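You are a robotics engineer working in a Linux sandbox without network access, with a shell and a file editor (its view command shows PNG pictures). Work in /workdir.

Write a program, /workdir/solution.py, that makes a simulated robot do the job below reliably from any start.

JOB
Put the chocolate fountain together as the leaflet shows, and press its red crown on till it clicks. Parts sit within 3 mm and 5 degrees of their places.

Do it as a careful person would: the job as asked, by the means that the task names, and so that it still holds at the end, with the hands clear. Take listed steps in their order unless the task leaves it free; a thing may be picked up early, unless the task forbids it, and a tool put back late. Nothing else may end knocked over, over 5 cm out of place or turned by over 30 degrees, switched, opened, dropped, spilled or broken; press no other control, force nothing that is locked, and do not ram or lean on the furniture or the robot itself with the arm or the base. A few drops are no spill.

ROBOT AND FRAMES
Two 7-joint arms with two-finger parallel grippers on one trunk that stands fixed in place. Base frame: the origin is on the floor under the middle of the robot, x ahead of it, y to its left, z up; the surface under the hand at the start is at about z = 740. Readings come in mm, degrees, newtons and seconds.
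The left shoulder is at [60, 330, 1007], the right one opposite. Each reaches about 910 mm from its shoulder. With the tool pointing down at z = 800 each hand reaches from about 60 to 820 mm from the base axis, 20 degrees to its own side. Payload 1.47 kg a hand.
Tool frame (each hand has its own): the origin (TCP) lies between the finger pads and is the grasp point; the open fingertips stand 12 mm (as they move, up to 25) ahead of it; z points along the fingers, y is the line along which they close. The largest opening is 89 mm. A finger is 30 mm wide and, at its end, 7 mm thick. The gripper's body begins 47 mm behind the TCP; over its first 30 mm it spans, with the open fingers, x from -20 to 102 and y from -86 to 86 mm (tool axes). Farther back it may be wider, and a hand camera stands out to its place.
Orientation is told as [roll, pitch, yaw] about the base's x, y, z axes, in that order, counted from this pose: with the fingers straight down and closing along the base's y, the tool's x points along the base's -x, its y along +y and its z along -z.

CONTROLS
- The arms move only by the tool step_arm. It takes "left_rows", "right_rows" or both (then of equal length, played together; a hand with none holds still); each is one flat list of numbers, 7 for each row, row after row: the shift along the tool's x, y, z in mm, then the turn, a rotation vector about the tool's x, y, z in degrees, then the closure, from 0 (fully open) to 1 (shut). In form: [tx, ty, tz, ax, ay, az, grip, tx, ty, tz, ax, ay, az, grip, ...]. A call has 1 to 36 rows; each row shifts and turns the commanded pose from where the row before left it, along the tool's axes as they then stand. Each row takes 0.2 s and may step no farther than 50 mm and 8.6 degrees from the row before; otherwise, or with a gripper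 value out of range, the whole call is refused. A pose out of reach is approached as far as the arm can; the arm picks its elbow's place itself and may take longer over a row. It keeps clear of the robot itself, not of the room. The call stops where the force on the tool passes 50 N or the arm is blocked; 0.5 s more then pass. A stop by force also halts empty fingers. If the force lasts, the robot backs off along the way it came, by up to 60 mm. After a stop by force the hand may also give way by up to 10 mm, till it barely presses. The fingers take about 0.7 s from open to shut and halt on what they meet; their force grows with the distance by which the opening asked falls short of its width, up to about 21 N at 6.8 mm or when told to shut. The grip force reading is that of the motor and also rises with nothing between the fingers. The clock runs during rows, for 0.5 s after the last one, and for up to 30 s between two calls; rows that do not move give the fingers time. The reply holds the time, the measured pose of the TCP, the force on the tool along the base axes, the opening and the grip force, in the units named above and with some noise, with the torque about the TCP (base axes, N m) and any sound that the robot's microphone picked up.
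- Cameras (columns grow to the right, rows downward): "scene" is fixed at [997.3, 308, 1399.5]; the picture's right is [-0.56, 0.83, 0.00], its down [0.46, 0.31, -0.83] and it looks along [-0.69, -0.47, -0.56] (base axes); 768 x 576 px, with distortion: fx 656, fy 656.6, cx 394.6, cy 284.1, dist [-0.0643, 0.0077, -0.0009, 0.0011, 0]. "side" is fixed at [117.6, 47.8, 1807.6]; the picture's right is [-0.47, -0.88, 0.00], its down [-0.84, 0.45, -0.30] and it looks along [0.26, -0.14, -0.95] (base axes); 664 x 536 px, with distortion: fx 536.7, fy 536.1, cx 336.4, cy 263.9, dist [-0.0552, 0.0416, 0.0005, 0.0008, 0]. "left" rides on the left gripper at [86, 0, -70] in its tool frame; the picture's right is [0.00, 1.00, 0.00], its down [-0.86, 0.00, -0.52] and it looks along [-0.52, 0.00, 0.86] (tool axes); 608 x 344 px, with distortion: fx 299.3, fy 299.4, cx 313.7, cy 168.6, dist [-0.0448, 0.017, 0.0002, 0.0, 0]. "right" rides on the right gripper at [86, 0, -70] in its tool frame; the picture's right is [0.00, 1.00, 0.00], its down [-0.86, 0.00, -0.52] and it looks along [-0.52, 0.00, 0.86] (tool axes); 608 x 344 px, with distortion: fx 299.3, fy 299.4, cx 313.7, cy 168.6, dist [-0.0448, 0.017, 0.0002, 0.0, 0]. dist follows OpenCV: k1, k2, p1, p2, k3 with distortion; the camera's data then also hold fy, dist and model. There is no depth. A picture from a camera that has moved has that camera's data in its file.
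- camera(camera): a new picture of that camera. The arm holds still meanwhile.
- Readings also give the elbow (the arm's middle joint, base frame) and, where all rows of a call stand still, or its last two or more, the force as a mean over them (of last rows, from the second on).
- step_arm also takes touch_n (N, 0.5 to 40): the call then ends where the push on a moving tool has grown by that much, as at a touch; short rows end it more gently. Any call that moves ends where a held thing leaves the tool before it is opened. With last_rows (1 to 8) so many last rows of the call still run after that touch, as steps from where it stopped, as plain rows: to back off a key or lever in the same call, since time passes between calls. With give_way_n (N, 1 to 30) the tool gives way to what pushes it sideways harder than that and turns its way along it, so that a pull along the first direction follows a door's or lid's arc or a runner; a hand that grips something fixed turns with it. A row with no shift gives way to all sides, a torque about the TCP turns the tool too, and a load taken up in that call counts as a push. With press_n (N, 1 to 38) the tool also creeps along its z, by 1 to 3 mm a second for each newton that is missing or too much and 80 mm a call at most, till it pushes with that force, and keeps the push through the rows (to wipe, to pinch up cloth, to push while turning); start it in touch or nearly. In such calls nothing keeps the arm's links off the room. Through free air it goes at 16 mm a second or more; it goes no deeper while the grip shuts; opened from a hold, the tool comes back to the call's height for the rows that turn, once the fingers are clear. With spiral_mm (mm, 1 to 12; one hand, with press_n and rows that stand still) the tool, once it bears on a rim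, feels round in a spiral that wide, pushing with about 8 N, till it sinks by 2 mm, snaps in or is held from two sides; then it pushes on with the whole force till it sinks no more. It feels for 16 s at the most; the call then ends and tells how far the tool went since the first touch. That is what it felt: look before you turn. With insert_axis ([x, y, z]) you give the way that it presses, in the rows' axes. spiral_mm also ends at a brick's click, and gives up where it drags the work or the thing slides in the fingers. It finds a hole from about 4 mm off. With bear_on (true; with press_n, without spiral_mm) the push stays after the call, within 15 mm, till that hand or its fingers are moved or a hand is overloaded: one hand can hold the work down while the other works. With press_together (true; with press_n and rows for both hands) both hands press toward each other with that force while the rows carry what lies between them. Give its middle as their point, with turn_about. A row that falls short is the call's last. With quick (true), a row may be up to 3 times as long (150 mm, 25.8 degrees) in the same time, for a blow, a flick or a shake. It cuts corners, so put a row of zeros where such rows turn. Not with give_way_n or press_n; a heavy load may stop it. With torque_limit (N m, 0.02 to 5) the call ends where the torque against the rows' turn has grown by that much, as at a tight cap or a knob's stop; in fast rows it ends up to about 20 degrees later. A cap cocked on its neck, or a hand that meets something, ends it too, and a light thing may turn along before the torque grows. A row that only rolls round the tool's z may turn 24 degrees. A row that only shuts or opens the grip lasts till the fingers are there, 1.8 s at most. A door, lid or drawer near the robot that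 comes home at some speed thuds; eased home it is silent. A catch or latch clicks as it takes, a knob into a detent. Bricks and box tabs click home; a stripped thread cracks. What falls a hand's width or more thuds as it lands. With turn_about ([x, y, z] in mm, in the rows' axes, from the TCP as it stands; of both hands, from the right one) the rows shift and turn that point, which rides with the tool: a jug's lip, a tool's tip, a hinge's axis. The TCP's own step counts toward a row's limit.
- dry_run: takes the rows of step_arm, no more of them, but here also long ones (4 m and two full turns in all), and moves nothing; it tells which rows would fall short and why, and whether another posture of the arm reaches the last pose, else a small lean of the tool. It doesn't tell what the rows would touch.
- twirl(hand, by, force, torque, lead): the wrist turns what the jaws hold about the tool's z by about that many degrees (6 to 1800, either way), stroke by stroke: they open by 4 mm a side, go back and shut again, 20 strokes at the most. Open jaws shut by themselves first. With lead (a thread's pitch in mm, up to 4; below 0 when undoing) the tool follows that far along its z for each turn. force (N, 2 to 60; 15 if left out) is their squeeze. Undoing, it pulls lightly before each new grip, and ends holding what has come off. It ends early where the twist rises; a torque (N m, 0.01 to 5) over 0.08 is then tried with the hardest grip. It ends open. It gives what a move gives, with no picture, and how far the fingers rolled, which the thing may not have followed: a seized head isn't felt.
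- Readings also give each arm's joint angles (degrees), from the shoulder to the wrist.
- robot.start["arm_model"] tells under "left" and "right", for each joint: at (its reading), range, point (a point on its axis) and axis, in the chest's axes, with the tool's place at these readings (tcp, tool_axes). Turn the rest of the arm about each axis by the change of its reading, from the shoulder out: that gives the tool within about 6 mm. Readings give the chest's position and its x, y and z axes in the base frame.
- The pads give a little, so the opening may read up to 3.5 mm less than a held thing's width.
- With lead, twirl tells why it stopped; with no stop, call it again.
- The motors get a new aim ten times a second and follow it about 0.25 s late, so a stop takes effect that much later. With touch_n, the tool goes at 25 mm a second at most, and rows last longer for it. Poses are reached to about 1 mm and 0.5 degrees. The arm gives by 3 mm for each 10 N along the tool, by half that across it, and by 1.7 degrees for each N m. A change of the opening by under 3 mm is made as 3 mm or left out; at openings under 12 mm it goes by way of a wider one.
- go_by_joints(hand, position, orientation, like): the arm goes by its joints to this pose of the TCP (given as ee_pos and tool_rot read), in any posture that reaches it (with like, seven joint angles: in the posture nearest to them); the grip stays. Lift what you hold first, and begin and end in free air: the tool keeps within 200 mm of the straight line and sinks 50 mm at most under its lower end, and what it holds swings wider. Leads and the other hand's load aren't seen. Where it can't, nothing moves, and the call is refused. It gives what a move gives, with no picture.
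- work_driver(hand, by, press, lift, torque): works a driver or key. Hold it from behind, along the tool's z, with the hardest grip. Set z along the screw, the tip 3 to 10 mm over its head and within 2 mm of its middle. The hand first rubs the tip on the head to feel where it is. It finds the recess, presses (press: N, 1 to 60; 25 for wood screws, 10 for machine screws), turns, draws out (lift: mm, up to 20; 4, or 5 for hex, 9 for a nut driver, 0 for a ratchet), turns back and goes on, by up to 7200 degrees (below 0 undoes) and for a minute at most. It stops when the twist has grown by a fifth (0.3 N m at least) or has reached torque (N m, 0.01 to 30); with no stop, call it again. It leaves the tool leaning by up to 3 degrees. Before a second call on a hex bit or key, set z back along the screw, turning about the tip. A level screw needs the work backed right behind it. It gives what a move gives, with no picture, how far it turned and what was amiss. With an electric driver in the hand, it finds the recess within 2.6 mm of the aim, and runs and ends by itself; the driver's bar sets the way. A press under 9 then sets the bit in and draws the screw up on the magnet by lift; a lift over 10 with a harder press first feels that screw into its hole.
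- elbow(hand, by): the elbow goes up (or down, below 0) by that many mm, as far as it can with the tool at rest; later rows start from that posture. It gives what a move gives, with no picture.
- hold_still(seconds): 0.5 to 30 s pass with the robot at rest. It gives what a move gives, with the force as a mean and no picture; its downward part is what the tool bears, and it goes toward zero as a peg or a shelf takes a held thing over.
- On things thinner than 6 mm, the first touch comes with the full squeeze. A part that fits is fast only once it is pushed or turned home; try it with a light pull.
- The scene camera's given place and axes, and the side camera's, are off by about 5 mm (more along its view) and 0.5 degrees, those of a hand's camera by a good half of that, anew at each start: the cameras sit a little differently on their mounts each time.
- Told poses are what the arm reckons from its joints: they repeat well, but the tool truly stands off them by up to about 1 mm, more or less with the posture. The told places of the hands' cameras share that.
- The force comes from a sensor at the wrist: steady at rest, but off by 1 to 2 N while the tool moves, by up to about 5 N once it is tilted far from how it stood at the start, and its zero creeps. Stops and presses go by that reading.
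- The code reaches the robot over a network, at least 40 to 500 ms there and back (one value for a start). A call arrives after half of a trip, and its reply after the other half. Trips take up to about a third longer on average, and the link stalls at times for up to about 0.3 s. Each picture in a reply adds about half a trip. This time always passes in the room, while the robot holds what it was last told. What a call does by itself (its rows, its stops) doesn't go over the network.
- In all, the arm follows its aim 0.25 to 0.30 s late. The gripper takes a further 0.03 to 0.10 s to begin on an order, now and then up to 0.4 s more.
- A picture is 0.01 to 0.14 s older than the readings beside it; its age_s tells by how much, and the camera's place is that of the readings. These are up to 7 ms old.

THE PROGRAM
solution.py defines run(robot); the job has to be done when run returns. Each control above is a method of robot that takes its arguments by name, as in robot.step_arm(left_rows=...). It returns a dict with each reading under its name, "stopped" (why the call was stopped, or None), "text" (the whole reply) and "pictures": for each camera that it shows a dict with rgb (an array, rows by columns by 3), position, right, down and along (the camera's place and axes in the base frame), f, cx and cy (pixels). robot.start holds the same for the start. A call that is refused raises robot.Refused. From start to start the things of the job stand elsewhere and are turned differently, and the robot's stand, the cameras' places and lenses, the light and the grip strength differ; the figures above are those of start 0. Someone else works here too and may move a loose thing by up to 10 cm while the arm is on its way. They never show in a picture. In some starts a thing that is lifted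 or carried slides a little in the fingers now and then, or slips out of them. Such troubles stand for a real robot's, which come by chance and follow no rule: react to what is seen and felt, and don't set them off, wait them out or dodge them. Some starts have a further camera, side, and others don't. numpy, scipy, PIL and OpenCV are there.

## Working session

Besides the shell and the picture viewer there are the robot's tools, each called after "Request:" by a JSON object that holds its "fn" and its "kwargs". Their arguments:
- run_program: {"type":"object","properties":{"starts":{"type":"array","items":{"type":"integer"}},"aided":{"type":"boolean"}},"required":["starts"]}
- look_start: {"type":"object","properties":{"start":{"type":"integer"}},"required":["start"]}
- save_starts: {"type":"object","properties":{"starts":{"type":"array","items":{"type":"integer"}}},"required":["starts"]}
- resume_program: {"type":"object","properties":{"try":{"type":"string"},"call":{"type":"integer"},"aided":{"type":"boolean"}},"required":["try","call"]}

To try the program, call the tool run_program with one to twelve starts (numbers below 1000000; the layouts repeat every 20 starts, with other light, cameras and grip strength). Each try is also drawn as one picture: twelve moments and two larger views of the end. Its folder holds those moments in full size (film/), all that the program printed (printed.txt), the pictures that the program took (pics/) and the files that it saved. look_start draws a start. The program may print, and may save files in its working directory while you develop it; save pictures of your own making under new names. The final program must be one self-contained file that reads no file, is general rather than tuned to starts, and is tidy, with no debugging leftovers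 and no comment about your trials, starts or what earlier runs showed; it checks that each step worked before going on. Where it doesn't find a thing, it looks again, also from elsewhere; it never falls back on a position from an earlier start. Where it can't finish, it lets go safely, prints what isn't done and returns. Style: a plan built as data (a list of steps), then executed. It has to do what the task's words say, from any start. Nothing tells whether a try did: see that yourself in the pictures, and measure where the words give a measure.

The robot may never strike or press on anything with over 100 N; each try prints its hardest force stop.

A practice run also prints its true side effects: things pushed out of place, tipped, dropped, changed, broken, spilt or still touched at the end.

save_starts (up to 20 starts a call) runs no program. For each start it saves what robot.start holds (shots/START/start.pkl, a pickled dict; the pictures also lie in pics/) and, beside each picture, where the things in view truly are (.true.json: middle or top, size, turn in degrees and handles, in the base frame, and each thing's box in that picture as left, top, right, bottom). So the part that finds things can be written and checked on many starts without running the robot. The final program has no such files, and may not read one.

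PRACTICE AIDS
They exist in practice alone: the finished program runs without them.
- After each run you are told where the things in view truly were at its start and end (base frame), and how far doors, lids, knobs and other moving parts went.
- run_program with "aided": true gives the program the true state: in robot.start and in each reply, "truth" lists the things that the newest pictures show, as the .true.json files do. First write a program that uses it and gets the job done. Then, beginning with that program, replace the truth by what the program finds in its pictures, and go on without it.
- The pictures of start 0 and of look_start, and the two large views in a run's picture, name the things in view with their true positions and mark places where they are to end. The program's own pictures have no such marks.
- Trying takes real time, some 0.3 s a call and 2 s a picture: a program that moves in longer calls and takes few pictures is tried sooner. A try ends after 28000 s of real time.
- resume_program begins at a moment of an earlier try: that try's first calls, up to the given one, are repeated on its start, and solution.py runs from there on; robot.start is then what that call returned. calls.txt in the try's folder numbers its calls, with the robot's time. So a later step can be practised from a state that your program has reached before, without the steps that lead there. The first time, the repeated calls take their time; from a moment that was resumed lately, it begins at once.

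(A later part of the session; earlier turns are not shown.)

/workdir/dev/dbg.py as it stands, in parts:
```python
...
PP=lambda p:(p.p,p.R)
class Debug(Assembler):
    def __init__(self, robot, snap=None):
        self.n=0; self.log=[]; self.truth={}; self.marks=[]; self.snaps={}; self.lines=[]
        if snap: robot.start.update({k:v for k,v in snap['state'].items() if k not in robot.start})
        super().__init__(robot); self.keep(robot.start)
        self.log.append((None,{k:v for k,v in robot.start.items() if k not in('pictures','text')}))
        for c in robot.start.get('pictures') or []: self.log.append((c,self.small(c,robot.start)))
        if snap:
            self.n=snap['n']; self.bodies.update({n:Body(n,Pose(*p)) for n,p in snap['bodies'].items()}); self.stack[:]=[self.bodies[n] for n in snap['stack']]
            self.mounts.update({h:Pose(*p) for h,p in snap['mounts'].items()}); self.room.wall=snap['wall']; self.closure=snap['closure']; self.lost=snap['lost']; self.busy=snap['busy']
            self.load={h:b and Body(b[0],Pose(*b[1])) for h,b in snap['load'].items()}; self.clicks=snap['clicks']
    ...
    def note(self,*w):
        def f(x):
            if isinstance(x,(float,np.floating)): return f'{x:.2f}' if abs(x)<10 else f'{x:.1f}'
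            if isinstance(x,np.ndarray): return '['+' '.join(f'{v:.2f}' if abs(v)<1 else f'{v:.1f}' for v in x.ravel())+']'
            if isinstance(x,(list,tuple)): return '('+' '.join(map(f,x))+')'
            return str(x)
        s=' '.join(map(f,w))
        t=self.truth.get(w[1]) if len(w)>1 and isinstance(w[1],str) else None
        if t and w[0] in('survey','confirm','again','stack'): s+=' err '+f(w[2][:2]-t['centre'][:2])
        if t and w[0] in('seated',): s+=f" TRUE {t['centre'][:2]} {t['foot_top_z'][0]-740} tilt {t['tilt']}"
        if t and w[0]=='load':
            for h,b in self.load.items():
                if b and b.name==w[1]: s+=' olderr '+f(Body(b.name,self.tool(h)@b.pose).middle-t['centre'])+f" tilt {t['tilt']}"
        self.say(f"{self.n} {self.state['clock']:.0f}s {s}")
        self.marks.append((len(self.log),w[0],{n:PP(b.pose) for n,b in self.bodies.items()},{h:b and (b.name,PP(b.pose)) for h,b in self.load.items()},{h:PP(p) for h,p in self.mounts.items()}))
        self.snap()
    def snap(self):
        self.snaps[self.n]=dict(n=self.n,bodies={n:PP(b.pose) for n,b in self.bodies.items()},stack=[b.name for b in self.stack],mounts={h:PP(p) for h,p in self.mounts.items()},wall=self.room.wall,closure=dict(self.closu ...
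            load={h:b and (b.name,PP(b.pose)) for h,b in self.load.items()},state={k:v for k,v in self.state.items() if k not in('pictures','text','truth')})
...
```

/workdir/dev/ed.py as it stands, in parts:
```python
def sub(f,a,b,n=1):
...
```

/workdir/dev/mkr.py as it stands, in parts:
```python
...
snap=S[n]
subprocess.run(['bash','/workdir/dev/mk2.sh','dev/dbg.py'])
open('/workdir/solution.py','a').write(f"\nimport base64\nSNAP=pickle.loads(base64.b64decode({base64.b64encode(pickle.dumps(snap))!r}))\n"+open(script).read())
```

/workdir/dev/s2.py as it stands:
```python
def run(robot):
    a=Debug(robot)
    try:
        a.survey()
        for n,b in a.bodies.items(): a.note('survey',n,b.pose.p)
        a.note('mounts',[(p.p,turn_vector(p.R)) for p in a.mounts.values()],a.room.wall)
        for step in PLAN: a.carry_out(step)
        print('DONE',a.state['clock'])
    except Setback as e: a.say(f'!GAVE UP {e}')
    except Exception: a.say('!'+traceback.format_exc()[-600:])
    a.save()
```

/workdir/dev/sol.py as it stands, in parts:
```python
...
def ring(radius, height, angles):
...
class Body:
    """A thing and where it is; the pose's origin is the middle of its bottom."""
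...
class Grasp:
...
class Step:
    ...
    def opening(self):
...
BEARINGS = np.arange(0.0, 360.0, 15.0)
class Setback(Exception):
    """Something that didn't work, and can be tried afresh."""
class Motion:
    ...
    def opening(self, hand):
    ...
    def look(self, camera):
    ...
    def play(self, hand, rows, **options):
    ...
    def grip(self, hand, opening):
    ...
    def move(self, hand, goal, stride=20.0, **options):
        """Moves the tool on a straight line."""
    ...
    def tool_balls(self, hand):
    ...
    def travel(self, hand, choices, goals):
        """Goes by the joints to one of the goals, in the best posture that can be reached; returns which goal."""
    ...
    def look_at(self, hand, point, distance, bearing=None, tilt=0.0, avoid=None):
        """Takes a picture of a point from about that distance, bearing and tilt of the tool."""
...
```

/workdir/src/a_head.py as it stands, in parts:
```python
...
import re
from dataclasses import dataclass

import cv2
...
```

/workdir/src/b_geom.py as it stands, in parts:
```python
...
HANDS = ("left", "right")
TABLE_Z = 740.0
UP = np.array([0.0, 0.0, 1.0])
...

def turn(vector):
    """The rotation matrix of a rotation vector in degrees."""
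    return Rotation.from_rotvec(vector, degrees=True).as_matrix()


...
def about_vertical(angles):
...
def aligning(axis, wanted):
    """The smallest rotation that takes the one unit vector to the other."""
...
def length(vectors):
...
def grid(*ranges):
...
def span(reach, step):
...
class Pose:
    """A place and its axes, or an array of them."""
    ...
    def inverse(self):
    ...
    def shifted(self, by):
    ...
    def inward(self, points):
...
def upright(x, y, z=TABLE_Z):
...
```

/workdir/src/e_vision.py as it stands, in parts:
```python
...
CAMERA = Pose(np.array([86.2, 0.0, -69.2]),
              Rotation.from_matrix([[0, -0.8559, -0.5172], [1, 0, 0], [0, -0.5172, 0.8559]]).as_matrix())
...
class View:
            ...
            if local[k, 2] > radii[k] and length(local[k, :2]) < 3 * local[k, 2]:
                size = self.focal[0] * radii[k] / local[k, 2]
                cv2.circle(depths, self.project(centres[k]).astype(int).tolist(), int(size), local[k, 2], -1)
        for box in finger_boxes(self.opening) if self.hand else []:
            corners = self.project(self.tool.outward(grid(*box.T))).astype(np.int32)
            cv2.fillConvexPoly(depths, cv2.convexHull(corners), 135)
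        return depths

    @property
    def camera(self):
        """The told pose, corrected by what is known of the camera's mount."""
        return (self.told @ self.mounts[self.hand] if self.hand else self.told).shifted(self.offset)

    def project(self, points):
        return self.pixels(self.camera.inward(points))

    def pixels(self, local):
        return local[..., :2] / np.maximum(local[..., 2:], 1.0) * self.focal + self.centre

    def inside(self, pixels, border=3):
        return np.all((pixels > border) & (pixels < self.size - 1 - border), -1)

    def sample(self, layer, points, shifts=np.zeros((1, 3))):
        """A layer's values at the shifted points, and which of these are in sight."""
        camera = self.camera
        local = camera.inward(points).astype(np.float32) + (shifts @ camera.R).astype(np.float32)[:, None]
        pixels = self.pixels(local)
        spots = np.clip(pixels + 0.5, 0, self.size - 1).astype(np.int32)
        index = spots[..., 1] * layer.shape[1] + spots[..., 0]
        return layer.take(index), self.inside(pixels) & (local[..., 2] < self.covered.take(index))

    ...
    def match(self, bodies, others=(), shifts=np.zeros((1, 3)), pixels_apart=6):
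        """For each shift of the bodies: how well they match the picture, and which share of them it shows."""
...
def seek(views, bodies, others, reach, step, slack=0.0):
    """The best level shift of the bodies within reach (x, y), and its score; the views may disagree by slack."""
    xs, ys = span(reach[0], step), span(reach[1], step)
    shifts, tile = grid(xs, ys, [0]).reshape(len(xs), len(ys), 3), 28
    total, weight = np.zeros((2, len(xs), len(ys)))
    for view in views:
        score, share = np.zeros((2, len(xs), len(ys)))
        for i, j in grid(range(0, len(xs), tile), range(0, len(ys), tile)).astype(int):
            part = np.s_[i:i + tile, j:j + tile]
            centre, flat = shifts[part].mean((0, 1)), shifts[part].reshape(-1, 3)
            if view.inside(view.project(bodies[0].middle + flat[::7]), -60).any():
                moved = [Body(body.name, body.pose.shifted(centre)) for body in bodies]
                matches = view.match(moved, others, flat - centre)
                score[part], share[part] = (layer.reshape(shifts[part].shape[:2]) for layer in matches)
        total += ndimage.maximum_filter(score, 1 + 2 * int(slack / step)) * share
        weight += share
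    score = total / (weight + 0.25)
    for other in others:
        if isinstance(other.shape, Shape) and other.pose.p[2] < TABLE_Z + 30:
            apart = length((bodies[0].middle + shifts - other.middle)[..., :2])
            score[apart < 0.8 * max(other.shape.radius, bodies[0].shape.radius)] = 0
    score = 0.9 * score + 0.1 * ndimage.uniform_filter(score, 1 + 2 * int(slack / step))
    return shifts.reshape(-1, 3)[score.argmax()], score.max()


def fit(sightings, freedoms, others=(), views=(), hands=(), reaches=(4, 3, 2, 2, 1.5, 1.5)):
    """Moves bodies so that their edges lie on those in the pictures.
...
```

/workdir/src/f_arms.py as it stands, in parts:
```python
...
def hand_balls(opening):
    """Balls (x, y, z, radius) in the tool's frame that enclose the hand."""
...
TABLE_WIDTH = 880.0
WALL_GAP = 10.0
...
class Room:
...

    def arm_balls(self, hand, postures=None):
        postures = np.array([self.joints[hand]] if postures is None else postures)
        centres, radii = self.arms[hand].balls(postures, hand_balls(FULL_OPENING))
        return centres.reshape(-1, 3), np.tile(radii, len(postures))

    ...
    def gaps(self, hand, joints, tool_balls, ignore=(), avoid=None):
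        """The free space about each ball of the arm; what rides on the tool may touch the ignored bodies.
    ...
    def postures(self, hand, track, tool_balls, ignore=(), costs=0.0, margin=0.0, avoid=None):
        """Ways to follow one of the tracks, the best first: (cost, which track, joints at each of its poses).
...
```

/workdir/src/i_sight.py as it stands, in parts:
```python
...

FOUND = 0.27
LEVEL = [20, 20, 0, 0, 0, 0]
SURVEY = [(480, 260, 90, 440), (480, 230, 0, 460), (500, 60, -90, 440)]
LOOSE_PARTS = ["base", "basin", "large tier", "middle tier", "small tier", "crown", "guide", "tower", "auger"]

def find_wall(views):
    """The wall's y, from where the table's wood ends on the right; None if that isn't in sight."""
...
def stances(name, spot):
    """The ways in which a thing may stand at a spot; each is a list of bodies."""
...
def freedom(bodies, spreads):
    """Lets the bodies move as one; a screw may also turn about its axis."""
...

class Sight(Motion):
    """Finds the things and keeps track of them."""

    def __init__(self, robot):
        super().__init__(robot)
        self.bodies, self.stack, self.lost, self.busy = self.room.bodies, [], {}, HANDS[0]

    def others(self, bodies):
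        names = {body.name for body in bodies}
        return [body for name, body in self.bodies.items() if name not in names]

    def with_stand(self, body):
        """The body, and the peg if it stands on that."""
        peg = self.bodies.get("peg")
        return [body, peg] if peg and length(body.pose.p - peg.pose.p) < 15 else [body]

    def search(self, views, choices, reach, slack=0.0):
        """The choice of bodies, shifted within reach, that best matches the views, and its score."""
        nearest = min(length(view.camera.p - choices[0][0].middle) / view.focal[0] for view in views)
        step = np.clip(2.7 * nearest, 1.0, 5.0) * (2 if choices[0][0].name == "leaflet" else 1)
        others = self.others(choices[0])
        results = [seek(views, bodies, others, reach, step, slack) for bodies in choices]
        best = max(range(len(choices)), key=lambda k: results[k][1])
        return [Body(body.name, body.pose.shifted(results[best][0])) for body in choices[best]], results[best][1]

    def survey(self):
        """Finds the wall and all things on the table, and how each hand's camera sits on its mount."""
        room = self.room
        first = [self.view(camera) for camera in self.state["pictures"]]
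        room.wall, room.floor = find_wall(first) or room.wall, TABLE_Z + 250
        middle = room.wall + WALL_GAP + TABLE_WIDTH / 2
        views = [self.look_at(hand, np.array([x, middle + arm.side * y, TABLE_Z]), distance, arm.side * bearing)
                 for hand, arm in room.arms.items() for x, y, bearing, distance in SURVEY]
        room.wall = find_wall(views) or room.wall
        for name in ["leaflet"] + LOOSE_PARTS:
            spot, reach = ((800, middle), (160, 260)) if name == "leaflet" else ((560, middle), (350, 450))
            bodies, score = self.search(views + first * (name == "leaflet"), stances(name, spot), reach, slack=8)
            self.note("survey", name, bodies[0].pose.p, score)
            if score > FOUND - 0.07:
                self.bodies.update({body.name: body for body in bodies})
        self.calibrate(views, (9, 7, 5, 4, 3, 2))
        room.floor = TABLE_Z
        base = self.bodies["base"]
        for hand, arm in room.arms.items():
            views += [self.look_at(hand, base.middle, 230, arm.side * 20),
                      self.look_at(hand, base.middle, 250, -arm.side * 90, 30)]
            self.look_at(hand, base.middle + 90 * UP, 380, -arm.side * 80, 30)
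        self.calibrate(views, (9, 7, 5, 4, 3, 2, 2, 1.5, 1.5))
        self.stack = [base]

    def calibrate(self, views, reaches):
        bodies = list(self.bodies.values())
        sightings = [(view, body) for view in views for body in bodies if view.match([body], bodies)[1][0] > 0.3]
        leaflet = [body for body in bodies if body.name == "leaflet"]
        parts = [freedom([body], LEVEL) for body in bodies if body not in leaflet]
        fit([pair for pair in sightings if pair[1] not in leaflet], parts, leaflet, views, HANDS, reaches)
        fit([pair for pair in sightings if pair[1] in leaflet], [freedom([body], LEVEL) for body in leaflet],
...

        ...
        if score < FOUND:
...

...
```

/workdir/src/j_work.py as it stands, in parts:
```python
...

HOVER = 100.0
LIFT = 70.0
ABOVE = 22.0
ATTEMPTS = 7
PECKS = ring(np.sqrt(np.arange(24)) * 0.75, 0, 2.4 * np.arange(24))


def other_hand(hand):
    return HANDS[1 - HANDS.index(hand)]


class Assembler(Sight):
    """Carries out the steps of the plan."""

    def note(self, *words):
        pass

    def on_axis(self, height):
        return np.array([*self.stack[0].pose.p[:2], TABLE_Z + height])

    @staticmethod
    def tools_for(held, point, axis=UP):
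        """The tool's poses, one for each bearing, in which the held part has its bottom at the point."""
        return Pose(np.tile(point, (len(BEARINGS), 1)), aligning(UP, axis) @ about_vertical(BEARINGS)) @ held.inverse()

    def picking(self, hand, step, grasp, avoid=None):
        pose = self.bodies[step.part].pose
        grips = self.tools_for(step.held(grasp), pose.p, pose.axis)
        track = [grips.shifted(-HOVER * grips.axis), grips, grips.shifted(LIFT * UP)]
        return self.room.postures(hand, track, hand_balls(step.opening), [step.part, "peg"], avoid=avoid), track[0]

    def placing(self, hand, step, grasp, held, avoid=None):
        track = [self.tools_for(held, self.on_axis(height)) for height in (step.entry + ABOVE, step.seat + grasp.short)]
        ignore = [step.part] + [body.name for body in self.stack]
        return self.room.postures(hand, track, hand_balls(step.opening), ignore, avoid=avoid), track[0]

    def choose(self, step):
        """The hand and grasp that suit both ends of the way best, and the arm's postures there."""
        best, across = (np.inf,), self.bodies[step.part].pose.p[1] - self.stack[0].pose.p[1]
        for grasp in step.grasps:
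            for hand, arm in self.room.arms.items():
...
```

```bash
cd /workdir; python - <<'E'
import sys; sys.path.insert(0,'/workdir/dev')
from ed import sub
s=open('src/i_sight.py').read()
s=s[:s.index('class Sight(')]+'''class Sight(Motion):
    """Finds the things and keeps track of them.

    stack: the parts of the fountain that are in place. lost: the names of things that have to be looked for.
    """

    def __init__(self, robot):
        super().__init__(robot)
        self.bodies, self.stack, self.lost = self.room.bodies, [], set()

    def others(self, bodies):
        names = self.lost | {body.name for body in bodies}
        held = [Body(load.name, self.tool(hand) @ load.pose) for hand, load in self.load.items() if load]
        return [body for body in [*self.bodies.values(), *held] if body.name not in names]

    def together(self, name):
        """The thing, and what it stands on or bears."""
        body, peg = self.bodies[name], self.bodies.get("peg")
        if body in self.stack:
            return self.stack
        return [body, peg] if peg and name == "auger" and length(body.pose.p - peg.pose.p) < 15 else [body]

    def search(self, views, choices, reach, slack=0.0):
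        """The choice of bodies, shifted within reach, that best matches the views, and its score."""
        nearest = min(length(view.camera.p - choices[0][0].middle) / view.focal[0] for view in views)
        step = np.clip(2.7 * nearest, 1.0, 5.0) * (2 if choices[0][0].name == "leaflet" else 1)
        others = self.others(choices[0])
        results = [seek(views, bodies, others, reach, step, slack) for bodies in choices]
        best = max(range(len(choices)), key=lambda k: results[k][1])
        return [Body(body.name, body.pose.shifted(results[best][0])) for body in choices[best]], results[best][1]

    def overview(self, hand):
        """Pictures of that hand's side of the table."""
        side, views = self.room.arms[hand].side, []
        for x, y, bearing, distance in SURVEY:
            with suppress(Setback):
                point = np.array([x, self.room.middle + side * y, TABLE_Z])
                views.append(self.look_at(hand, point, distance, side * bearing))
        return views

    def survey(self):
        """Finds the wall and all things on the table, and how each hand's camera sits on its mount."""
        room = self.room
        first = [self.view(camera) for camera in self.state["pictures"]]
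        room.wall = find_wall(first) or room.wall
        with room.keeping_high():
            views = self.overview("left") + self.overview("right")
        room.wall = find_wall(views) or room.wall
        for name in ["leaflet"] + LOOSE_PARTS:
            x, reach = (800, (160, 260)) if name == "leaflet" else (560, (350, 450))
            bodies, score = self.search(views + first * (name == "leaflet"), stances(name, (x, room.middle)), reach, 8)
            self.note("survey", name, bodies[0].pose.p, score)
            self.bodies.update({body.name: body for body in bodies})
            if score < FOUND - 0.07:
                self.lost.add(name)
        self.stack.append(self.bodies["base"])
        self.calibrate(views, (9, 7, 5, 4, 3, 2))
        for hand, arm in room.arms.items():
            for distance, bearing, tilt in CLOSE_LOOKS:
                self.find_lost(hand)
                with suppress(Setback):
                    views.append(self.look_at(hand, self.stack[0].middle, distance, arm.side * bearing, tilt))
                    self.check_table(views[-1])
            self.look_at(hand, self.stack[0].middle + 90 * UP, 380, -arm.side * 80, 30)
        self.calibrate(views, (9, 7, 5, 4, 3, 2, 2, 1.5, 1.5))

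    def presence(self, view, bodies):
        """How well the view shows the bodies near their place; None if it doesn't show enough of that place."""
        if view.match(bodies, self.others(bodies))[1][0] < 0.35:
            return None
        return self.search([view], [bodies], (10, 10))[1]

    def check_table(self, view):
        """Notes the things that the view should show and doesn't."""
        for name in set(LOOSE_PARTS) & set(self.bodies) - self.lost:
            bodies = self.together(name)
            if bodies[0].name == name and view.match(bodies, self.others(bodies))[1][0] > 0.7:
                self.note("check", name, self.bodies[name].pose.p, self.presence(view, bodies), length(view.camera.p - bodies[0].middle))
                if self.presence(view, bodies) < GONE:
                    self.lost.add(name)

    def calibrate(self, views, reaches):
        bodies = self.others([])
        sightings = [(view, body) for view in views for body in bodies if (self.presence(view, [body]) or 0) > GONE]
        leaflet = [body for body in bodies if body.name == "leaflet"]
        parts = [freedom([body], LEVEL) for body in bodies if body not in leaflet]
        fit([pair for pair in sightings if pair[1] not in leaflet], parts, leaflet, views, HANDS, reaches)
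        fit([(view, body) for view in views for body in leaflet], [freedom([body], LEVEL) for body in leaflet],
            bodies, reaches=(8, 6, 4, 3))

    def score(self, views, bodies, shifts=np.zeros((1, 3))):
        scores, shares = np.swapaxes([view.match(bodies, self.others(bodies), shifts) for view in views], 0, 1)
        return np.sum(scores * shares, 0) / (shares.sum(0) + 0.1)

    def confirm(self, views, bodies, reach=10):
        """Corrects where the bodies stand, if the views show them within reach of there."""
        moved = self.search(views, [bodies], (reach, reach))[0]
        fit([(view, body) for view in views for body in moved], [freedom(moved, [4, 4, 0, 0, 0, 0])],
            self.others(bodies), views)
        self.note("confirm", bodies[0].name, moved[0].pose.p, self.score(views, moved)[0])
        if self.score(views, moved)[0] < FOUND:
            return False
        for body, found in zip(bodies, moved):
            body.pose = found.pose
        return True

    def find_lost(self, hand):
        """Looks for the things that aren't where they were, near there and then all over the table."""
        hands = [hand for hand in (hand, other_hand(hand)) if not self.load[hand]]
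        for name in sorted(self.lost):
            views, spot = [], np.array([*self.bodies[name].pose.p[:2], TABLE_Z])
            with self.room.keeping_high():
                for hand, bearing in product(hands, (None, 0, 90, -90)):
                    with suppress(Setback):
                        views.append(self.look_at(hand, spot, 400, bearing))
                        if self.recognise(views, name, spot, 160):
                            break
                else:
                    views += [view for hand in hands for view in self.overview(hand)]
                    if not (views and self.recognise(views, name, (560, self.room.middle), 450)):
                        raise Setback(f"the {name} can't be found")

    def recognise(self, views, name, spot, reach):
        choices = [self.stack] if name == "base" else stances(name, spot)
        bodies, score = self.search(views, choices, (reach, reach))
        self.note("again", name, bodies[0].pose.p, score)
        if score < FOUND or not self.confirm(views, bodies):
            return False
        for body in bodies:
            self.bodies.setdefault(body.name, body).pose = body.pose
        self.lost.remove(name)
        return True
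'''
s=s.replace('FOUND = 0.27\n','FOUND = 0.3\nGONE = 0.2\n').replace('LOOSE_PARTS =','CLOSE_LOOKS = [(230, 20, 0), (250, -90, 30)]\nLOOSE_PARTS =')
open('src/i_sight.py','w').write(s)
sub('a_head.py','from dataclasses import dataclass\n','from contextlib import contextmanager, suppress\nfrom dataclasses import dataclass\nfrom itertools import product\n')
sub('b_geom.py','def turn(vector):','def other_hand(hand):\n    return HANDS[1 - HANDS.index(hand)]\n\n\ndef turn(vector):')
sub('f_arms.py','''    def arm_balls(self''','''    @property
    def middle(self):
        """The y of the table's middle."""
        return self.wall + WALL_GAP + TABLE_WIDTH / 2

    @contextmanager
    def keeping_high(self):
        """While it isn't known where everything stands, the arms stay above all of it."""
        self.floor = TABLE_Z + 250
        try:
            yield
        finally:
            self.floor = TABLE_Z

    def arm_balls(self''')
sub('e_vision.py','isinstance(other.shape, Shape) and other.pose.p[2] < TABLE_Z + 30:','isinstance(other.shape, Shape) and max(other.pose.p[2], bodies[0].pose.p[2]) < TABLE_Z + 30:')
s=open('src/j_work.py').read()
s=s[:s.index('HOVER =')]+'''HOVER = 100.0
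LIFT = 70.0
ABOVE = 22.0
ATTEMPTS = 8
PECKS = ring(0.85 * np.sqrt(np.arange(1, 25)), 0, 2.4 * np.arange(24))


class Assembler(Sight):
    """Carries out the steps of the plan. hand, grasp: those of the step under way; origin: where its part was taken."""

    def __init__(self, robot):
        super().__init__(robot)
        self.hand, self.grasp, self.origin = HANDS[0], None, None

    def note(self, *words):
        pass

    def on_axis(self, height):
        return np.array([*self.stack[0].pose.p[:2], TABLE_Z + height])

    @property
    def held(self):
        """The pose of the part in the fingers."""
        return self.tool(self.hand) @ self.load[self.hand].pose

    @staticmethod
    def tools_for(held, point, axis=UP):
        """The tool's poses, one for each bearing, in which the held part has its bottom at the point."""
        return Pose(np.tile(point, (len(BEARINGS), 1)), aligning(UP, axis) @ about_vertical(BEARINGS)) @ held.inverse()

    def picking(self, hand, step, grasp, avoid=None):
        pose = self.bodies[step.part].pose
        grips = self.tools_for(step.held(grasp), pose.p, pose.axis)
        track = [grips.shifted(-HOVER * grips.axis), grips, grips.shifted(LIFT * UP)]
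        ignore = [step.part, "peg"] + [body.name for body in self.stack if pose.p[2] > TABLE_Z + 50]
        return self.room.postures(hand, track, hand_balls(step.opening), ignore, avoid=avoid), track[0]

    def placing(self, hand, step, grasp, held, avoid=None):
        track = [self.tools_for(held, self.on_axis(height)) for height in (step.entry + ABOVE, step.seat + grasp.short)]
        ignore = [step.part] + [body.name for body in self.stack]
        return self.room.postures(hand, track, hand_balls(step.opening), ignore, avoid=avoid), track[0]

    def choose(self, step):
        """The hand and grasp that suit both ends of the way best, and the arm's postures there."""
        best, across = (np.inf,), self.bodies[step.part].pose.p[1] - self.stack[0].pose.p[1]
        for grasp in step.grasps:
            for hand, arm in self.room.arms.items():
                cost = grasp.cost + max(-arm.side * across, 0) / 8
                picks = self.picking(hand, step, grasp, [])[0] if cost < best[0] else []
                places = self.placing(hand, step, grasp, step.held(grasp), [])[0] if picks else []
                if places and cost + picks[0][0] + places[0][0] < best[0]:
                    best = cost + picks[0][0] + places[0][0], hand, grasp, np.vstack([picks[0][2], places[0][2]])
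        if len(best) == 1:
            raise Setback(f"no hand can bring the {step.part} to the fountain")
        return best[1:]

    def stand_by(self, avoid):
        """Puts the idle hand where it sees the fountain and is out of the other's way."""
        room, hand, point = self.room, other_hand(self.hand), self.on_axis(140)
        sight = (self.tool(hand) @ CAMERA).inward(point)
        clear = room.gaps(hand, room.joints[hand][None], self.tool_balls(hand), avoid=avoid)[0]
        if clear.min() < 10 or length(sight[:2]) > 0.25 * sight[2] or not 300 < sight[2] < 520:
            self.look_at(hand, point, 380, -room.arms[hand].side * 80, 30, np.vstack([avoid, room.joints[self.hand]]))

    def pick(self, step):
        hand, body = self.hand, self.bodies[step.part]
        self.grip(hand, step.opening)
        which = self.travel(hand, *self.picking(hand, step, self.grasp))
        for back, options in ((25, {"touch_n": 8}), (0, {"stride": 4, "touch_n": 5}), (None, None)):
            view = self.look(hand)
            if not self.confirm([view], self.together(step.part)):
                self.lost.add(step.part)
            self.check_table(view)
            if self.lost:
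                raise Setback(f"the {min(self.lost)} isn't where it was")
            goal = self.tools_for(step.held(self.grasp), body.pose.p, body.pose.axis)[which]
            if back is not None and self.move(hand, goal.shifted(-back * goal.axis), **options):
                self.lost.add(step.part)
                raise Setback(f"the hand met something on its way to the {step.part}")
        self.note("at grip", goal.p - self.tool(hand).p)
        if length(goal.p - self.tool(hand).p) > 1.0:
            self.move(hand, goal, 2, touch_n=5)
        self.grip(hand, 0)
        self.note("closed", self.opening(hand), self.force(hand))
        if abs(self.opening(hand) - step.width) > 3.5:
            self.lost.add(step.part)
            raise Setback(f"the fingers didn't get the {step.part}")
        self.origin = self.bodies.pop(step.part).pose
        pose = self.tool(hand).inverse() @ self.origin
        self.load[hand] = Body(step.part, Pose(pose.p * [1, 0, 1], pose.R))
        self.rise(step)
        self.see_load(step, [self.look(hand)])

    def rise(self, step):
        """Lifts the hand clear of the table's things, and what it holds off the fountain."""
        tool, height = self.tool(self.hand), LIFT
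        if length((tool.p - self.on_axis(0))[:2]) < 60:
            lowest = self.held.p[2] if self.load[self.hand] else tool.p[2] - 35
            height = max(TABLE_Z + step.entry + ABOVE - lowest, 30 if self.load[self.hand] else LIFT)
        self.move(self.hand, tool.shifted(height * UP), 8)

    def holds(self, step):
        return self.load[self.hand] is not None and abs(self.opening(self.hand) - step.width) < 5

    def check_held(self, step):
        if not self.holds(step):
            raise Setback(f"the {step.part} has left the fingers")

    def see_load(self, step, views, stack=()):
        """Measures how the part sits in the fingers, and where the stack stands; the first view is the hand's own."""
        self.check_held(step)
        load, tool = self.load[self.hand], views[0].tool
        pads = tool.shifted(10 * tool.axis)
        slides = grid(span(12, 1.0), [0], span(12, 1.0)) @ tool.R.T
        best = (-np.inf,)
        for pivot in span(15, 3.0):
            pose = pads @ Pose(np.zeros(3), turn([0, pivot, 0])) @ pads.inverse() @ tool @ load.pose
            score = self.score(views[:1], [Body(load.name, pose)], slides) - 0.005 * (length(slides) + abs(pivot))
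            best = max(best, (score.max(), pose.shifted(slides[score.argmax()])), key=lambda pair: pair[0])
        body = Body(load.name, best[1])
        freedoms = [([body], pads, [2, 0.15, 2, 0.3, 3, 0.3])]
        if stack:
            freedoms.append(freedom(stack, [1, 1, 0, 0, 0, 0]))
        fit([(view, seen) for view in views for seen in (body, *stack)], freedoms, self.others([body, *stack]), views[1:])
        change, load.pose = (tool.inverse() @ body.pose).p - load.pose.p, tool.inverse() @ body.pose
        self.note("load", load.name, best[0], change, body.pose.lean)

    def carry(self, step):
        """Brings the part over the fountain, and measures both with the cameras of both hands."""
        hand = self.hand
        self.travel(hand, *self.placing(hand, step, self.grasp, self.load[hand].pose))
        views = [self.look(hand), self.look(other_hand(hand))]
        self.see_load(step, views[:1])
        if not self.confirm(views[1:], self.stack, 6):
            self.lost.add("base")
            raise Setback("the fountain isn't where it was")
        self.see_load(step, views, self.stack)
        self.note("stack", "base", self.stack[0].pose.p)

    def bring(self, point, stride=3, **options):
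        """Moves the held part's bottom to the point, upright."""
        R = aligning(self.held.axis, UP) @ self.tool(self.hand).R
        return self.move(self.hand, Pose(point - R @ self.load[self.hand].pose.p, R), stride, **options)

    def push(self, force, **options):
        down = self.tool(self.hand).R.T @ -UP
        return self.play(self.hand, np.zeros((2, 6)), press_n=force, insert_axis=down.tolist(), **options)

    def is_down(self, step, seat):
        self.note("lower", self.held.p - seat, self.force(self.hand))
        self.see_load(step, [self.look(self.hand)])
        return self.held.p[2] < seat[2] + 2.5

    def lower(self, step, seat, entry):
        """Lets the part down from the entry's height to the seat. Where it catches, the hand feels for the way."""
        aim = np.array([*seat[:2], entry + 6])
        for peck in PECKS:
            self.bring(aim)
            self.bring(aim)
            stopped = None
            while not stopped and self.held.p[2] > seat[2] + 0.5:
                aim[2] = max(self.held.p[2] - 50, seat[2] - 1.5)
                stopped = self.bring(aim, touch_n=4)
                self.check_held(step)
            if self.is_down(step, seat):
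                return
            if stopped and step.floor < 50:
                self.note("spiral", (self.push(6, spiral_mm=4) or "")[30:90])
                if self.is_down(step, seat):
                    return
            aim = np.array([*(seat + peck)[:2], self.held.p[2] + 3])
            self.move(self.hand, self.tool(self.hand).shifted(3 * UP))
        raise Setback(f"the {step.part} won't go down")

    def release(self, step):
        pose = self.held
        self.grip(self.hand, step.opening)
        self.load[self.hand], self.bodies[step.part] = None, Body(step.part, pose)
        self.rise(step)

    def inspect(self, step):
        """Measures where the part has come to rest; it joins the stack if that is its seat."""
        body, seat = self.bodies[step.part], self.on_axis(step.seat)
        views = [self.look(hand) for hand in HANDS]
        body.pose = Pose(seat, aligning(body.pose.axis, UP) @ body.pose.R)
        heights = np.outer(np.arange(-2, 60), UP)
        body.pose = body.pose.shifted(heights[np.argmax(self.score(views, [body], heights) - 0.001 * heights[:, 2])])
        fit([(view, seen) for view in views for seen in (body, *self.stack)],
            [freedom([body], [1, 1, 3, 2, 2, 0]), freedom(self.stack, [1, 1, 0, 0, 0, 0])], self.others([]), views)
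        self.note("seated", step.part, body.pose.p - self.on_axis(step.seat), body.pose.lean, self.score(views, [body])[0])
        if self.score(views, [body])[0] < GONE:
            self.lost.add(step.part)
            raise Setback(f"the {step.part} isn't on the fountain")
        if length(body.pose.p - self.on_axis(step.seat)) > 3 or body.pose.lean > 5:
            raise Setback(f"the {step.part} doesn't sit right")
        body.pose = Pose(self.on_axis(step.seat), aligning(body.pose.axis, UP) @ body.pose.R)
        self.stack.append(body)

    def add(self, step):
        self.find_lost(self.hand)
        if not self.holds(step):
            self.hand, self.grasp, postures = self.choose(step)
            self.note("choose", step.part, self.hand, self.grasp.tilt)
            self.stand_by(postures)
            self.pick(step)
        self.carry(step)
        self.lower(step, self.on_axis(step.seat + self.grasp.short + 12 * (step.part == "crown")), TABLE_Z + step.entry)
        if step.part == "crown":
            self.press(step)
        self.release(step)
        self.inspect(step)

    def press(self, step):
        for force in (4, 6, 8, 10, 12, 14):
            self.push(force)
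            self.note("press", force, self.held.p[2] - TABLE_Z, self.force(self.hand), self.clicks)
            if self.clicks:
                break
        self.see_load(step, [self.look(self.hand)])

    def recover(self, step):
        """Gets the hand clear after a setback; a part that it has lost is to be looked for below it."""
        self.play(self.hand, np.zeros((3, 6)))
        if self.load[self.hand] and not self.holds(step):
            self.note("slipped", step.part, self.held.p)
            self.bodies[step.part], self.load[self.hand] = Body(step.part, upright(*self.held.p[:2])), None
            self.lost.add(step.part)
        if not self.holds(step):
            self.grip(self.hand, step.opening)
        self.rise(step)

    def carry_out(self, step):
        for _ in range(ATTEMPTS):
            try:
                return self.add(step)
            except Setback as setback:
                print(f"Trying again: {setback}.")
                self.recover(step)
        raise Setback(f"the {step.part} isn't on after {ATTEMPTS} attempts")
'''
open('src/j_work.py','w').write(s)
d=open('dev/dbg.py').read()
d=d.replace("self.lost=snap['lost']; self.busy=snap['busy']","self.lost=set(snap['lost']); self.hand=snap['hand']; self.grasp=snap['grasp'] and Grasp(*snap['grasp']); self.origin=snap['origin'] and Pose(*snap['origin'])")
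d=d.replace("lost=dict(self.lost),busy=self.busy,","lost=set(self.lost),hand=self.hand,grasp=self.grasp and tuple(vars(self.grasp).values()),origin=self.origin and PP(self.origin),")
d=d.replace("('survey','confirm','again','stack')","('survey','confirm','again','stack','check')").replace(' olderr ',' err ')
open('dev/dbg.py','w').write(d)
E
bash dev/mk2.sh dev/dbg.py dev/s2.py; python -c "import solution"
```

```text
(no output)
```

Request:
{"fn": "run_program", "kwargs": {"starts": [27,21,22], "aided": true}}

```text
start 27: the program ran to its end; ended at 885 s after 524 calls; force stops 0; side effects: none; picture: runs/016_start27/film.png
truly, at the start (base frame, mm): fountain base middle [424.0, -12.0, 789.0], turned -94.0 degrees; fountain basin middle [372.0, 227.0, 758.0], turned -70.0 degrees; fountain auger middle [559.0, 220.0, 827.0], turned -74.0 degrees; fountain tower middle [573.0, 105.0, 820.0], turned 92.0 degrees; large fountain tier middle [351.0, -177.0, 757.0], turned -89.0 degrees; middle fountain tier middle [360.0, -371.0, 755.0], turned -34.0 degrees; small fountain tier middle [563.0, -193.0, 754.0], turned -26.0 degrees; auger guide middle [606.0, -412.0, 756.0], turned 82.0 degrees; fountain crown middle [482.0, -329.0, 755.0], turned -9.0 degrees; drying peg middle [559.0, 220.0, 752.0], turned -74.0 degrees; fountain leaflet middle [788.0, -167.0, 873.0], turned -96.0 degrees
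truly, at the end (base frame, mm): fountain base middle [424.0, -12.0, 789.0], turned -94.0 degrees; fountain basin middle [424.0, -12.0, 821.0], turned -104.0 degrees; fountain auger middle [424.0, -12.0, 901.0], turned -106.0 degrees; fountain tower middle [425.0, -12.0, 886.0], turned 62.0 degrees; large fountain tier middle [427.0, -12.0, 865.0], turned -82.0 degrees; middle fountain tier middle [360.0, -371.0, 755.0], turned -34.0 degrees; small fountain tier middle [563.0, -193.0, 754.0], turned -26.0 degrees; auger guide middle [606.0, -412.0, 756.0], turned 82.0 degrees; fountain crown middle [482.0, -329.0, 755.0], turned -9.0 degrees; drying peg middle [559.0, 220.0, 752.0], turned -74.0 degrees; fountain leaflet middle [788.0, -167.0, 873.0], turned -96.0 degrees
!171 step_arm STOP stopped in row 2 (right hand): it sank and bears again, or is held from two sides; the commanded pose is now t
Trying again: the large tier doesn't sit right.
Trying again: the large tier isn't where it was.
Trying again: the large tier can't be found.
Trying again: the large tier can't be found.
Trying again: the large tier can't be found.
Trying again: the large tier can't be found.
Trying again: the large tier can't be found.
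Trying again: the large tier can't be found.
!GAVE UP the large tier isn't on after 8 attempts

start 21: the program ran to its end; ended at 1088 s after 728 calls; force stops 0; side effects: none; picture: runs/016_start21/film.png
truly, at the start (base frame, mm): fountain base middle [513.0, -75.0, 789.0], turned 65.0 degrees; fountain basin middle [386.0, 216.0, 758.0], turned 176.0 degrees; fountain auger middle [538.0, 211.0, 827.0], turned -103.0 degrees; fountain tower middle [630.0, 110.0, 820.0], turned -27.0 degrees; large fountain tier middle [322.0, -204.0, 757.0], turned 106.0 degrees; middle fountain tier middle [376.0, -434.0, 755.0], turned 13.0 degrees; small fountain tier middle [467.0, -262.0, 754.0], turned 31.0 degrees; auger guide middle [566.0, -469.0, 756.0], turned 94.0 degrees; fountain crown middle [573.0, -351.0, 755.0], turned 11.0 degrees; drying peg middle [538.0, 211.0, 752.0], turned -103.0 degrees; fountain leaflet middle [747.0, -203.0, 873.0], turned -95.0 degrees
truly, at the end (base frame, mm): fountain base middle [514.0, -146.0, 789.0], turned 62.0 degrees; fountain basin middle [513.0, -146.0, 821.0], turned 176.0 degrees; fountain auger middle [514.0, -146.0, 901.0], turned 135.0 degrees; fountain tower middle [514.0, -147.0, 886.0], turned -63.0 degrees; large fountain tier middle [514.0, -148.0, 865.0], turned 73.0 degrees; middle fountain tier middle [376.0, -434.0, 755.0], turned 13.0 degrees; small fountain tier middle [467.0, -262.0, 754.0], turned 31.0 degrees; auger guide middle [566.0, -469.0, 756.0], turned 94.0 degrees; fountain crown middle [573.0, -351.0, 755.0], turned 11.0 degrees; drying peg middle [538.0, 211.0, 752.0], turned -103.0 degrees; fountain leaflet middle [747.0, -203.0, 873.0], turned -95.0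 degrees
!28 MOVED base [513.0, -75.0, 789.0] -> [514.0, -146.0, 790.0] tilt 0
Trying again: the tower doesn't sit right.
!238 MOVED auger [517.0, -149.0, 901.0] -> [514.0, -146.0, 901.0] tilt 0
!263 MOVED auger [516.0, -149.0, 901.0] -> [514.0, -145.0, 901.0] tilt 0
!283 MOVED auger [513.0, -146.0, 901.0] -> [514.0, -151.0, 901.0] tilt 4
!288 MOVED auger [514.0, -151.0, 901.0] -> [516.0, -146.0, 901.0] tilt 1
!308 MOVED auger [515.0, -146.0, 901.0] -> [512.0, -149.0, 901.0] tilt 3
!313 MOVED auger [512.0, -149.0, 901.0] -> [516.0, -146.0, 901.0] tilt 1
Trying again: the tower won't go down.
!402 step_arm STOP stopped in row 2 (right hand): it sank and bears again, or is held from two sides; the commanded pose is now t
Trying again: the large tier doesn't sit right.
Trying again: the large tier isn't where it was.
Trying again: the large tier can't be found.
Trying again: the large tier can't be found.
Trying again: the large tier can't be found.
Trying again: the large tier can't be found.
Trying again: the large tier can't be found.
Trying again: the large tier can't be found.
!GAVE UP the large tier isn't on after 8 attempts

start 22: the program ran to its end; ended at 812 s after 415 calls; force stops 0; side effects: none; picture: runs/016_start22/film.png
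truly, at the start (base frame, mm): fountain base middle [432.0, -3.0, 789.0], turned 8.0 degrees; fountain basin middle [418.0, 217.0, 758.0], turned -94.0 degrees; fountain auger middle [634.0, 237.0, 827.0], turned -118.0 degrees; fountain tower middle [738.0, 177.0, 820.0], turned -46.0 degrees; large fountain tier middle [405.0, -175.0, 757.0], turned -90.0 degrees; middle fountain tier middle [379.0, -327.0, 755.0], turned -74.0 degrees; small fountain tier middle [633.0, -355.0, 754.0], turned -44.0 degrees; auger guide middle [533.0, -196.0, 756.0], turned -126.0 degrees; fountain crown middle [614.0, -221.0, 755.0], turned 98.0 degrees
truly, at the end (base frame, mm): fountain base middle [432.0, -3.0, 789.0], turned 8.0 degrees; fountain basin middle [432.0, -4.0, 821.0], turned -120.0 degrees; fountain auger middle [432.0, -3.0, 901.0], turned -137.0 degrees; fountain tower middle [432.0, -5.0, 886.0], turned -58.0 degrees; large fountain tier middle [432.0, -6.0, 865.0], turned -97.0 degrees; middle fountain tier middle [379.0, -327.0, 755.0], turned -74.0 degrees; small fountain tier middle [633.0, -355.0, 754.0], turned -44.0 degrees; auger guide middle [533.0, -196.0, 756.0], turned -126.0 degrees; fountain crown middle [614.0, -221.0, 755.0], turned 98.0 degrees; drying peg middle [634.0, 236.0, 752.0], turned -118.0 degrees
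!186 step_arm STOP stopped in row 2 (right hand): it sank and bears again, or is held from two sides; the commanded pose is now t
!187 MOVED auger [432.0, -2.0, 901.0] -> [426.0, 3.0, 902.0] tilt 6
!187 MOVED tower [433.0, -2.0, 886.0] -> [426.0, 3.0, 888.0] tilt 6
!192 MOVED auger [426.0, 3.0, 902.0] -> [433.0, -2.0, 901.0] tilt 1
!192 MOVED tower [426.0, 3.0, 888.0] -> [432.0, 0.0, 886.0] tilt 1
Trying again: the large tier doesn't sit right.
!222 step_arm STOP stopped in row 2 (right hand): it sank and bears again, or is held from two sides; the commanded pose is now t
Trying again: the large tier doesn't sit right.
!250 step_arm STOP stopped in row 2 (right hand): it sank and bears again, or is held from two sides; the commanded pose is now t
Trying again: the large tier doesn't sit right.
Trying again: the large tier doesn't sit right.
!325 step_arm STOP stopped in row 2 (right hand): it sank and bears again, or is held from two sides; the commanded pose is now t
Trying again: the large tier doesn't sit right.
Trying again: the large tier doesn't sit right.
!379 step_arm STOP stopped in row 2 (right hand): it sank and bears again, or is held from two sides; the commanded pose is now t
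Trying again: the large tier doesn't sit right.
Trying again: the large tier doesn't sit right.
!GAVE UP the large tier isn't on after 8 attempts
```

```bash
cd /workdir; f(){ grep -v ' survey \| check ' runs/016_start$1/notes.txt | awk -v a=$2 -v b=$3 '{n=$1; sub("!","",n)} n+0>=a && n+0<=b' | cut -c1-130; }; f 27 75 181; echo; f 22 178 193; echo; f 21 135 175
```

```text
75 136s confirm auger [559.1 218.7 750.0] 0.48 err [0.15 -1.3]
77 138s confirm auger [559.1 218.6 750.0] 0.51 err [0.09 -1.4]
77 138s at grip [-0.41 0.07 0.53]
78 140s closed 23.6 [-0.20 0.10 -0.30]
80 142s load auger 0.48 [0.09 -0.68 -0.46] 0.20 err [-0.16 -0.97 0.45] tilt 0
84 145s load auger 0.50 [0.00 0.06 0.12] 0.22 err [0.47 0.53 0.04] tilt 0
84 145s confirm base [424.2 -10.4 740.0] 0.58 err [0.21 1.6]
84 145s load auger 0.50 [-0.04 -0.01 0.18] 0.22 err [0.44 0.43 -0.14] tilt 0
84 145s stack base [423.9 -11.0 740.0] err [-0.08 0.96]
87 149s lower [-0.91 -0.42 14.9] [-0.10 0.10 -0.50]
88 149s load auger 0.49 [-0.05 0.10 -0.18] 0.55 err [-0.56 -0.93 0.04] tilt 0
92 153s lower [1.7 -1.1 15.1] [-0.30 0.30 -0.10]
93 153s load auger 0.49 [0.02 -0.01 -0.02] 0.35 err [-0.84 -1.0 0.17] tilt 0
97 157s lower [-1.7 1.3 15.4] [-0.40 0.30 0.10]
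98 157s load auger 0.50 [-0.04 0.03 0.16] 0.14 err [-0.65 -0.97 0.21] tilt 0
102 162s lower [-0.05 -1.5 0.00] [-0.80 -0.10 0.30]
103 162s load auger 0.43 [-0.05 0.00 0.17] 0.30 err [-0.49 -0.50 -0.17] tilt 0
107 166s seated auger [0.05 -1.4 -0.47] 0.22 0.33 TRUE [424.0, -12.0] 84.0 tilt 0
107 166s choose tower left 0
110 169s confirm tower [573.1 105.5 740.0] 0.56 err [0.10 0.51]
112 173s confirm tower [572.8 104.2 740.0] 0.44 err [-0.16 -0.78]
114 176s confirm tower [572.9 104.6 740.0] 0.38 err [-0.09 -0.39]
114 176s at grip [-0.79 -0.29 -0.24]
115 177s closed 32.4 [-0.50 0.30 -0.20]
117 180s load tower 0.54 [0.39 -0.58 -0.24] 0.25 err [-0.60 -0.22 -0.05] tilt 0
121 182s load tower 0.66 [-0.17 0.35 0.38] 0.22 err [0.57 0.72 -0.63] tilt 0
121 182s confirm base [424.9 -9.4 740.0] 0.59 err [0.89 2.6]
121 182s load tower 0.67 [-0.01 0.38 -0.53] 0.20 err [0.86 0.91 -0.11] tilt 0
121 182s stack base [424.7 -10.4 740.0] err [0.67 1.6]
127 200s lower [-0.31 -0.86 18.4] [-0.20 0.20 -2.0]
128 200s load tower 0.47 [-0.28 0.35 0.37] 0.35 err [0.46 -0.29 0.03] tilt 1
132 204s lower [1.7 0.40 18.0] [-0.40 0.00 -2.4]
133 204s load tower 0.45 [-0.68 -0.44 -0.12] 0.26 err [-0.11 -0.23 0.14] tilt 1
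137 208s lower [-1.7 -0.05 18.2] [-0.10 -0.10 -2.3]
138 208s load tower 0.45 [-0.30 0.04 0.13] 0.34 err [0.15 -1.3 0.11] tilt 1
142 213s lower [0.36 -2.1 0.21] [-0.80 0.00 1.0]
143 213s load tower 0.44 [-0.45 -0.34 -0.31] 0.60 err [0.08 -1.4 0.51] tilt 1
147 217s seated tower [0.12 -0.91 0.27] 0.19 0.48 TRUE [424.0, -11.0] 66.0 tilt 0
147 217s choose large tier right 45
153 225s confirm large tier [351.4 -178.0 740.0] 0.77 err [0.37 -0.96]
155 229s confirm large tier [351.1 -177.1 740.0] 0.69 err [0.14 -0.06]
157 231s confirm large tier [351.1 -177.2 740.0] 0.60 err [0.15 -0.21]
157 231s at grip [-0.83 -0.73 -0.51]
159 234s closed 55.2 [0.20 -0.90 0.30]
161 237s load large tier 0.49 [0.29 0.14 -0.50] 0.80 err [0.57 0.03 -0.35] tilt 0
165 240s load large tier 0.61 [0.20 -0.05 -0.13] 0.15 err [0.57 -0.35 0.15] tilt 1
165 240s confirm base [425.2 -15.9 740.0] 0.52 err [1.2 -3.9]
165 240s load large tier 0.60 [-0.10 0.00 0.06] 0.12 err [0.50 -0.33 0.18] tilt 1
165 240s stack base [425.2 -15.6 740.0] err [1.2 -3.6]
169 251s lower [0.16 -0.79 63.7] [-0.40 -0.60 -0.50]
170 251s load large tier 0.40 [-1.8 -0.28 1.6] 1.37 err [0.04 0.09 -0.19] tilt 2
!171 step_arm STOP stopped in row 2 (right hand): it sank and bears again, or is held from two sides; the commanded pose is now t
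171 267s spiral  it sank and bears again, or is held from two sides; the com
171 267s lower [1.2 4.1 0.59] [-1.0 -0.70 1.0]
172 267s load large tier 0.44 [-0.36 -0.33 -0.68] 1.81 err [0.03 0.09 0.31] tilt 2
176 273s seated large tier [0.46 5.5 2.7] 0.63 0.45 TRUE [427.0, -12.0] 108.0 tilt 0
!176 RECOVER the large tier doesn't sit right
179 278s choose large tier right 45

179 294s load large tier 0.49 [0.03 0.45 -0.02] 0.47 err [1.3 -0.69 0.20] tilt 2
179 294s confirm base [431.6 0.45 740.0] 0.49 err [-0.35 3.5]
179 294s load large tier 0.56 [-0.12 0.18 0.11] 0.50 err [1.1 -0.65 0.22] tilt 2
179 294s stack base [431.5 1.2 740.0] err [-0.54 4.2]
184 308s lower [0.50 0.29 31.8] [-0.40 -1.1 -0.10]
185 308s load large tier 0.37 [2.3 -0.61 -4.5] 8.48 err [0.36 -0.42 2.0] tilt 8
!186 step_arm STOP stopped in row 2 (right hand): it sank and bears again, or is held from two sides; the commanded pose is now t
186 324s spiral  it sank and bears again, or is held from two sides; the com
186 324s lower [-2.4 -1.2 4.7] [0.30 -1.2 1.0]
!187 MOVED auger [432.0, -2.0, 901.0] -> [426.0, 3.0, 902.0] tilt 6
!187 MOVED tower [433.0, -2.0, 886.0] -> [426.0, 3.0, 888.0] tilt 6
187 324s load large tier 0.43 [0.09 -0.20 0.19] 6.71 err [0.78 -0.45 2.4] tilt 6
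191 330s lower [1.4 -0.51 2.4] [0.10 -1.6 -1.1]
!192 MOVED auger [426.0, 3.0, 902.0] -> [433.0, -2.0, 901.0] tilt 1
!192 MOVED tower [426.0, 3.0, 888.0] -> [432.0, 0.0, 886.0] tilt 1
192 330s load large tier 0.41 [0.46 0.13 -1.2] 0.74 err [1.3 -0.18 1.8] tilt 1
193 348s spiral 
193 348s lower [2.3 -2.1 1.8] [-3.1 -2.5 6.8]

136 229s lower [1.1 0.35 16.5] [0.40 -0.90 -1.6]
137 229s load tower 0.63 [0.19 0.14 -0.06] 0.39 err [-0.58 -1.5 -1.5] tilt 0
141 234s lower [-0.81 0.79 16.3] [0.50 -1.0 -1.8]
142 234s load tower 0.61 [-0.16 -0.10 -0.10] 0.28 err [-0.47 -1.5 -1.6] tilt 1
146 239s lower [-0.02 -2.7 16.8] [0.30 -0.60 -1.8]
147 239s load tower 0.60 [0.40 0.02 -0.11] 0.15 err [-0.74 -1.6 -1.1] tilt 0
151 243s lower [1.8 1.4 16.7] [0.00 -1.2 -1.6]
152 243s load tower 0.62 [-0.75 -0.24 0.38] 0.43 err [-0.10 -1.6 -1.4] tilt 1
156 248s lower [-1.7 0.18 16.5] [0.80 -0.90 -1.8]
157 248s load tower 0.60 [-0.15 -0.41 -0.03] 0.16 err [-0.42 -1.7 -1.5] tilt 0
161 253s lower [2.3 -1.00 16.8] [-0.10 -0.80 -1.5]
162 253s load tower 0.61 [0.06 0.09 -0.12] 0.24 err [-0.63 -2.2 -1.1] tilt 1
166 258s lower [-0.80 2.4 16.5] [0.80 -1.3 0.00]
167 258s load tower 0.60 [-1.5 -0.31 0.51] 0.53 err [-0.24 -2.0 -1.6] tilt 1
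171 264s lower [-1.1 -2.7 -1.0] [0.60 -0.50 -0.70]
172 264s load tower 0.57 [-1.3 -0.41 0.23] 0.54 err [-0.84 -2.9 -0.94] tilt 0
```

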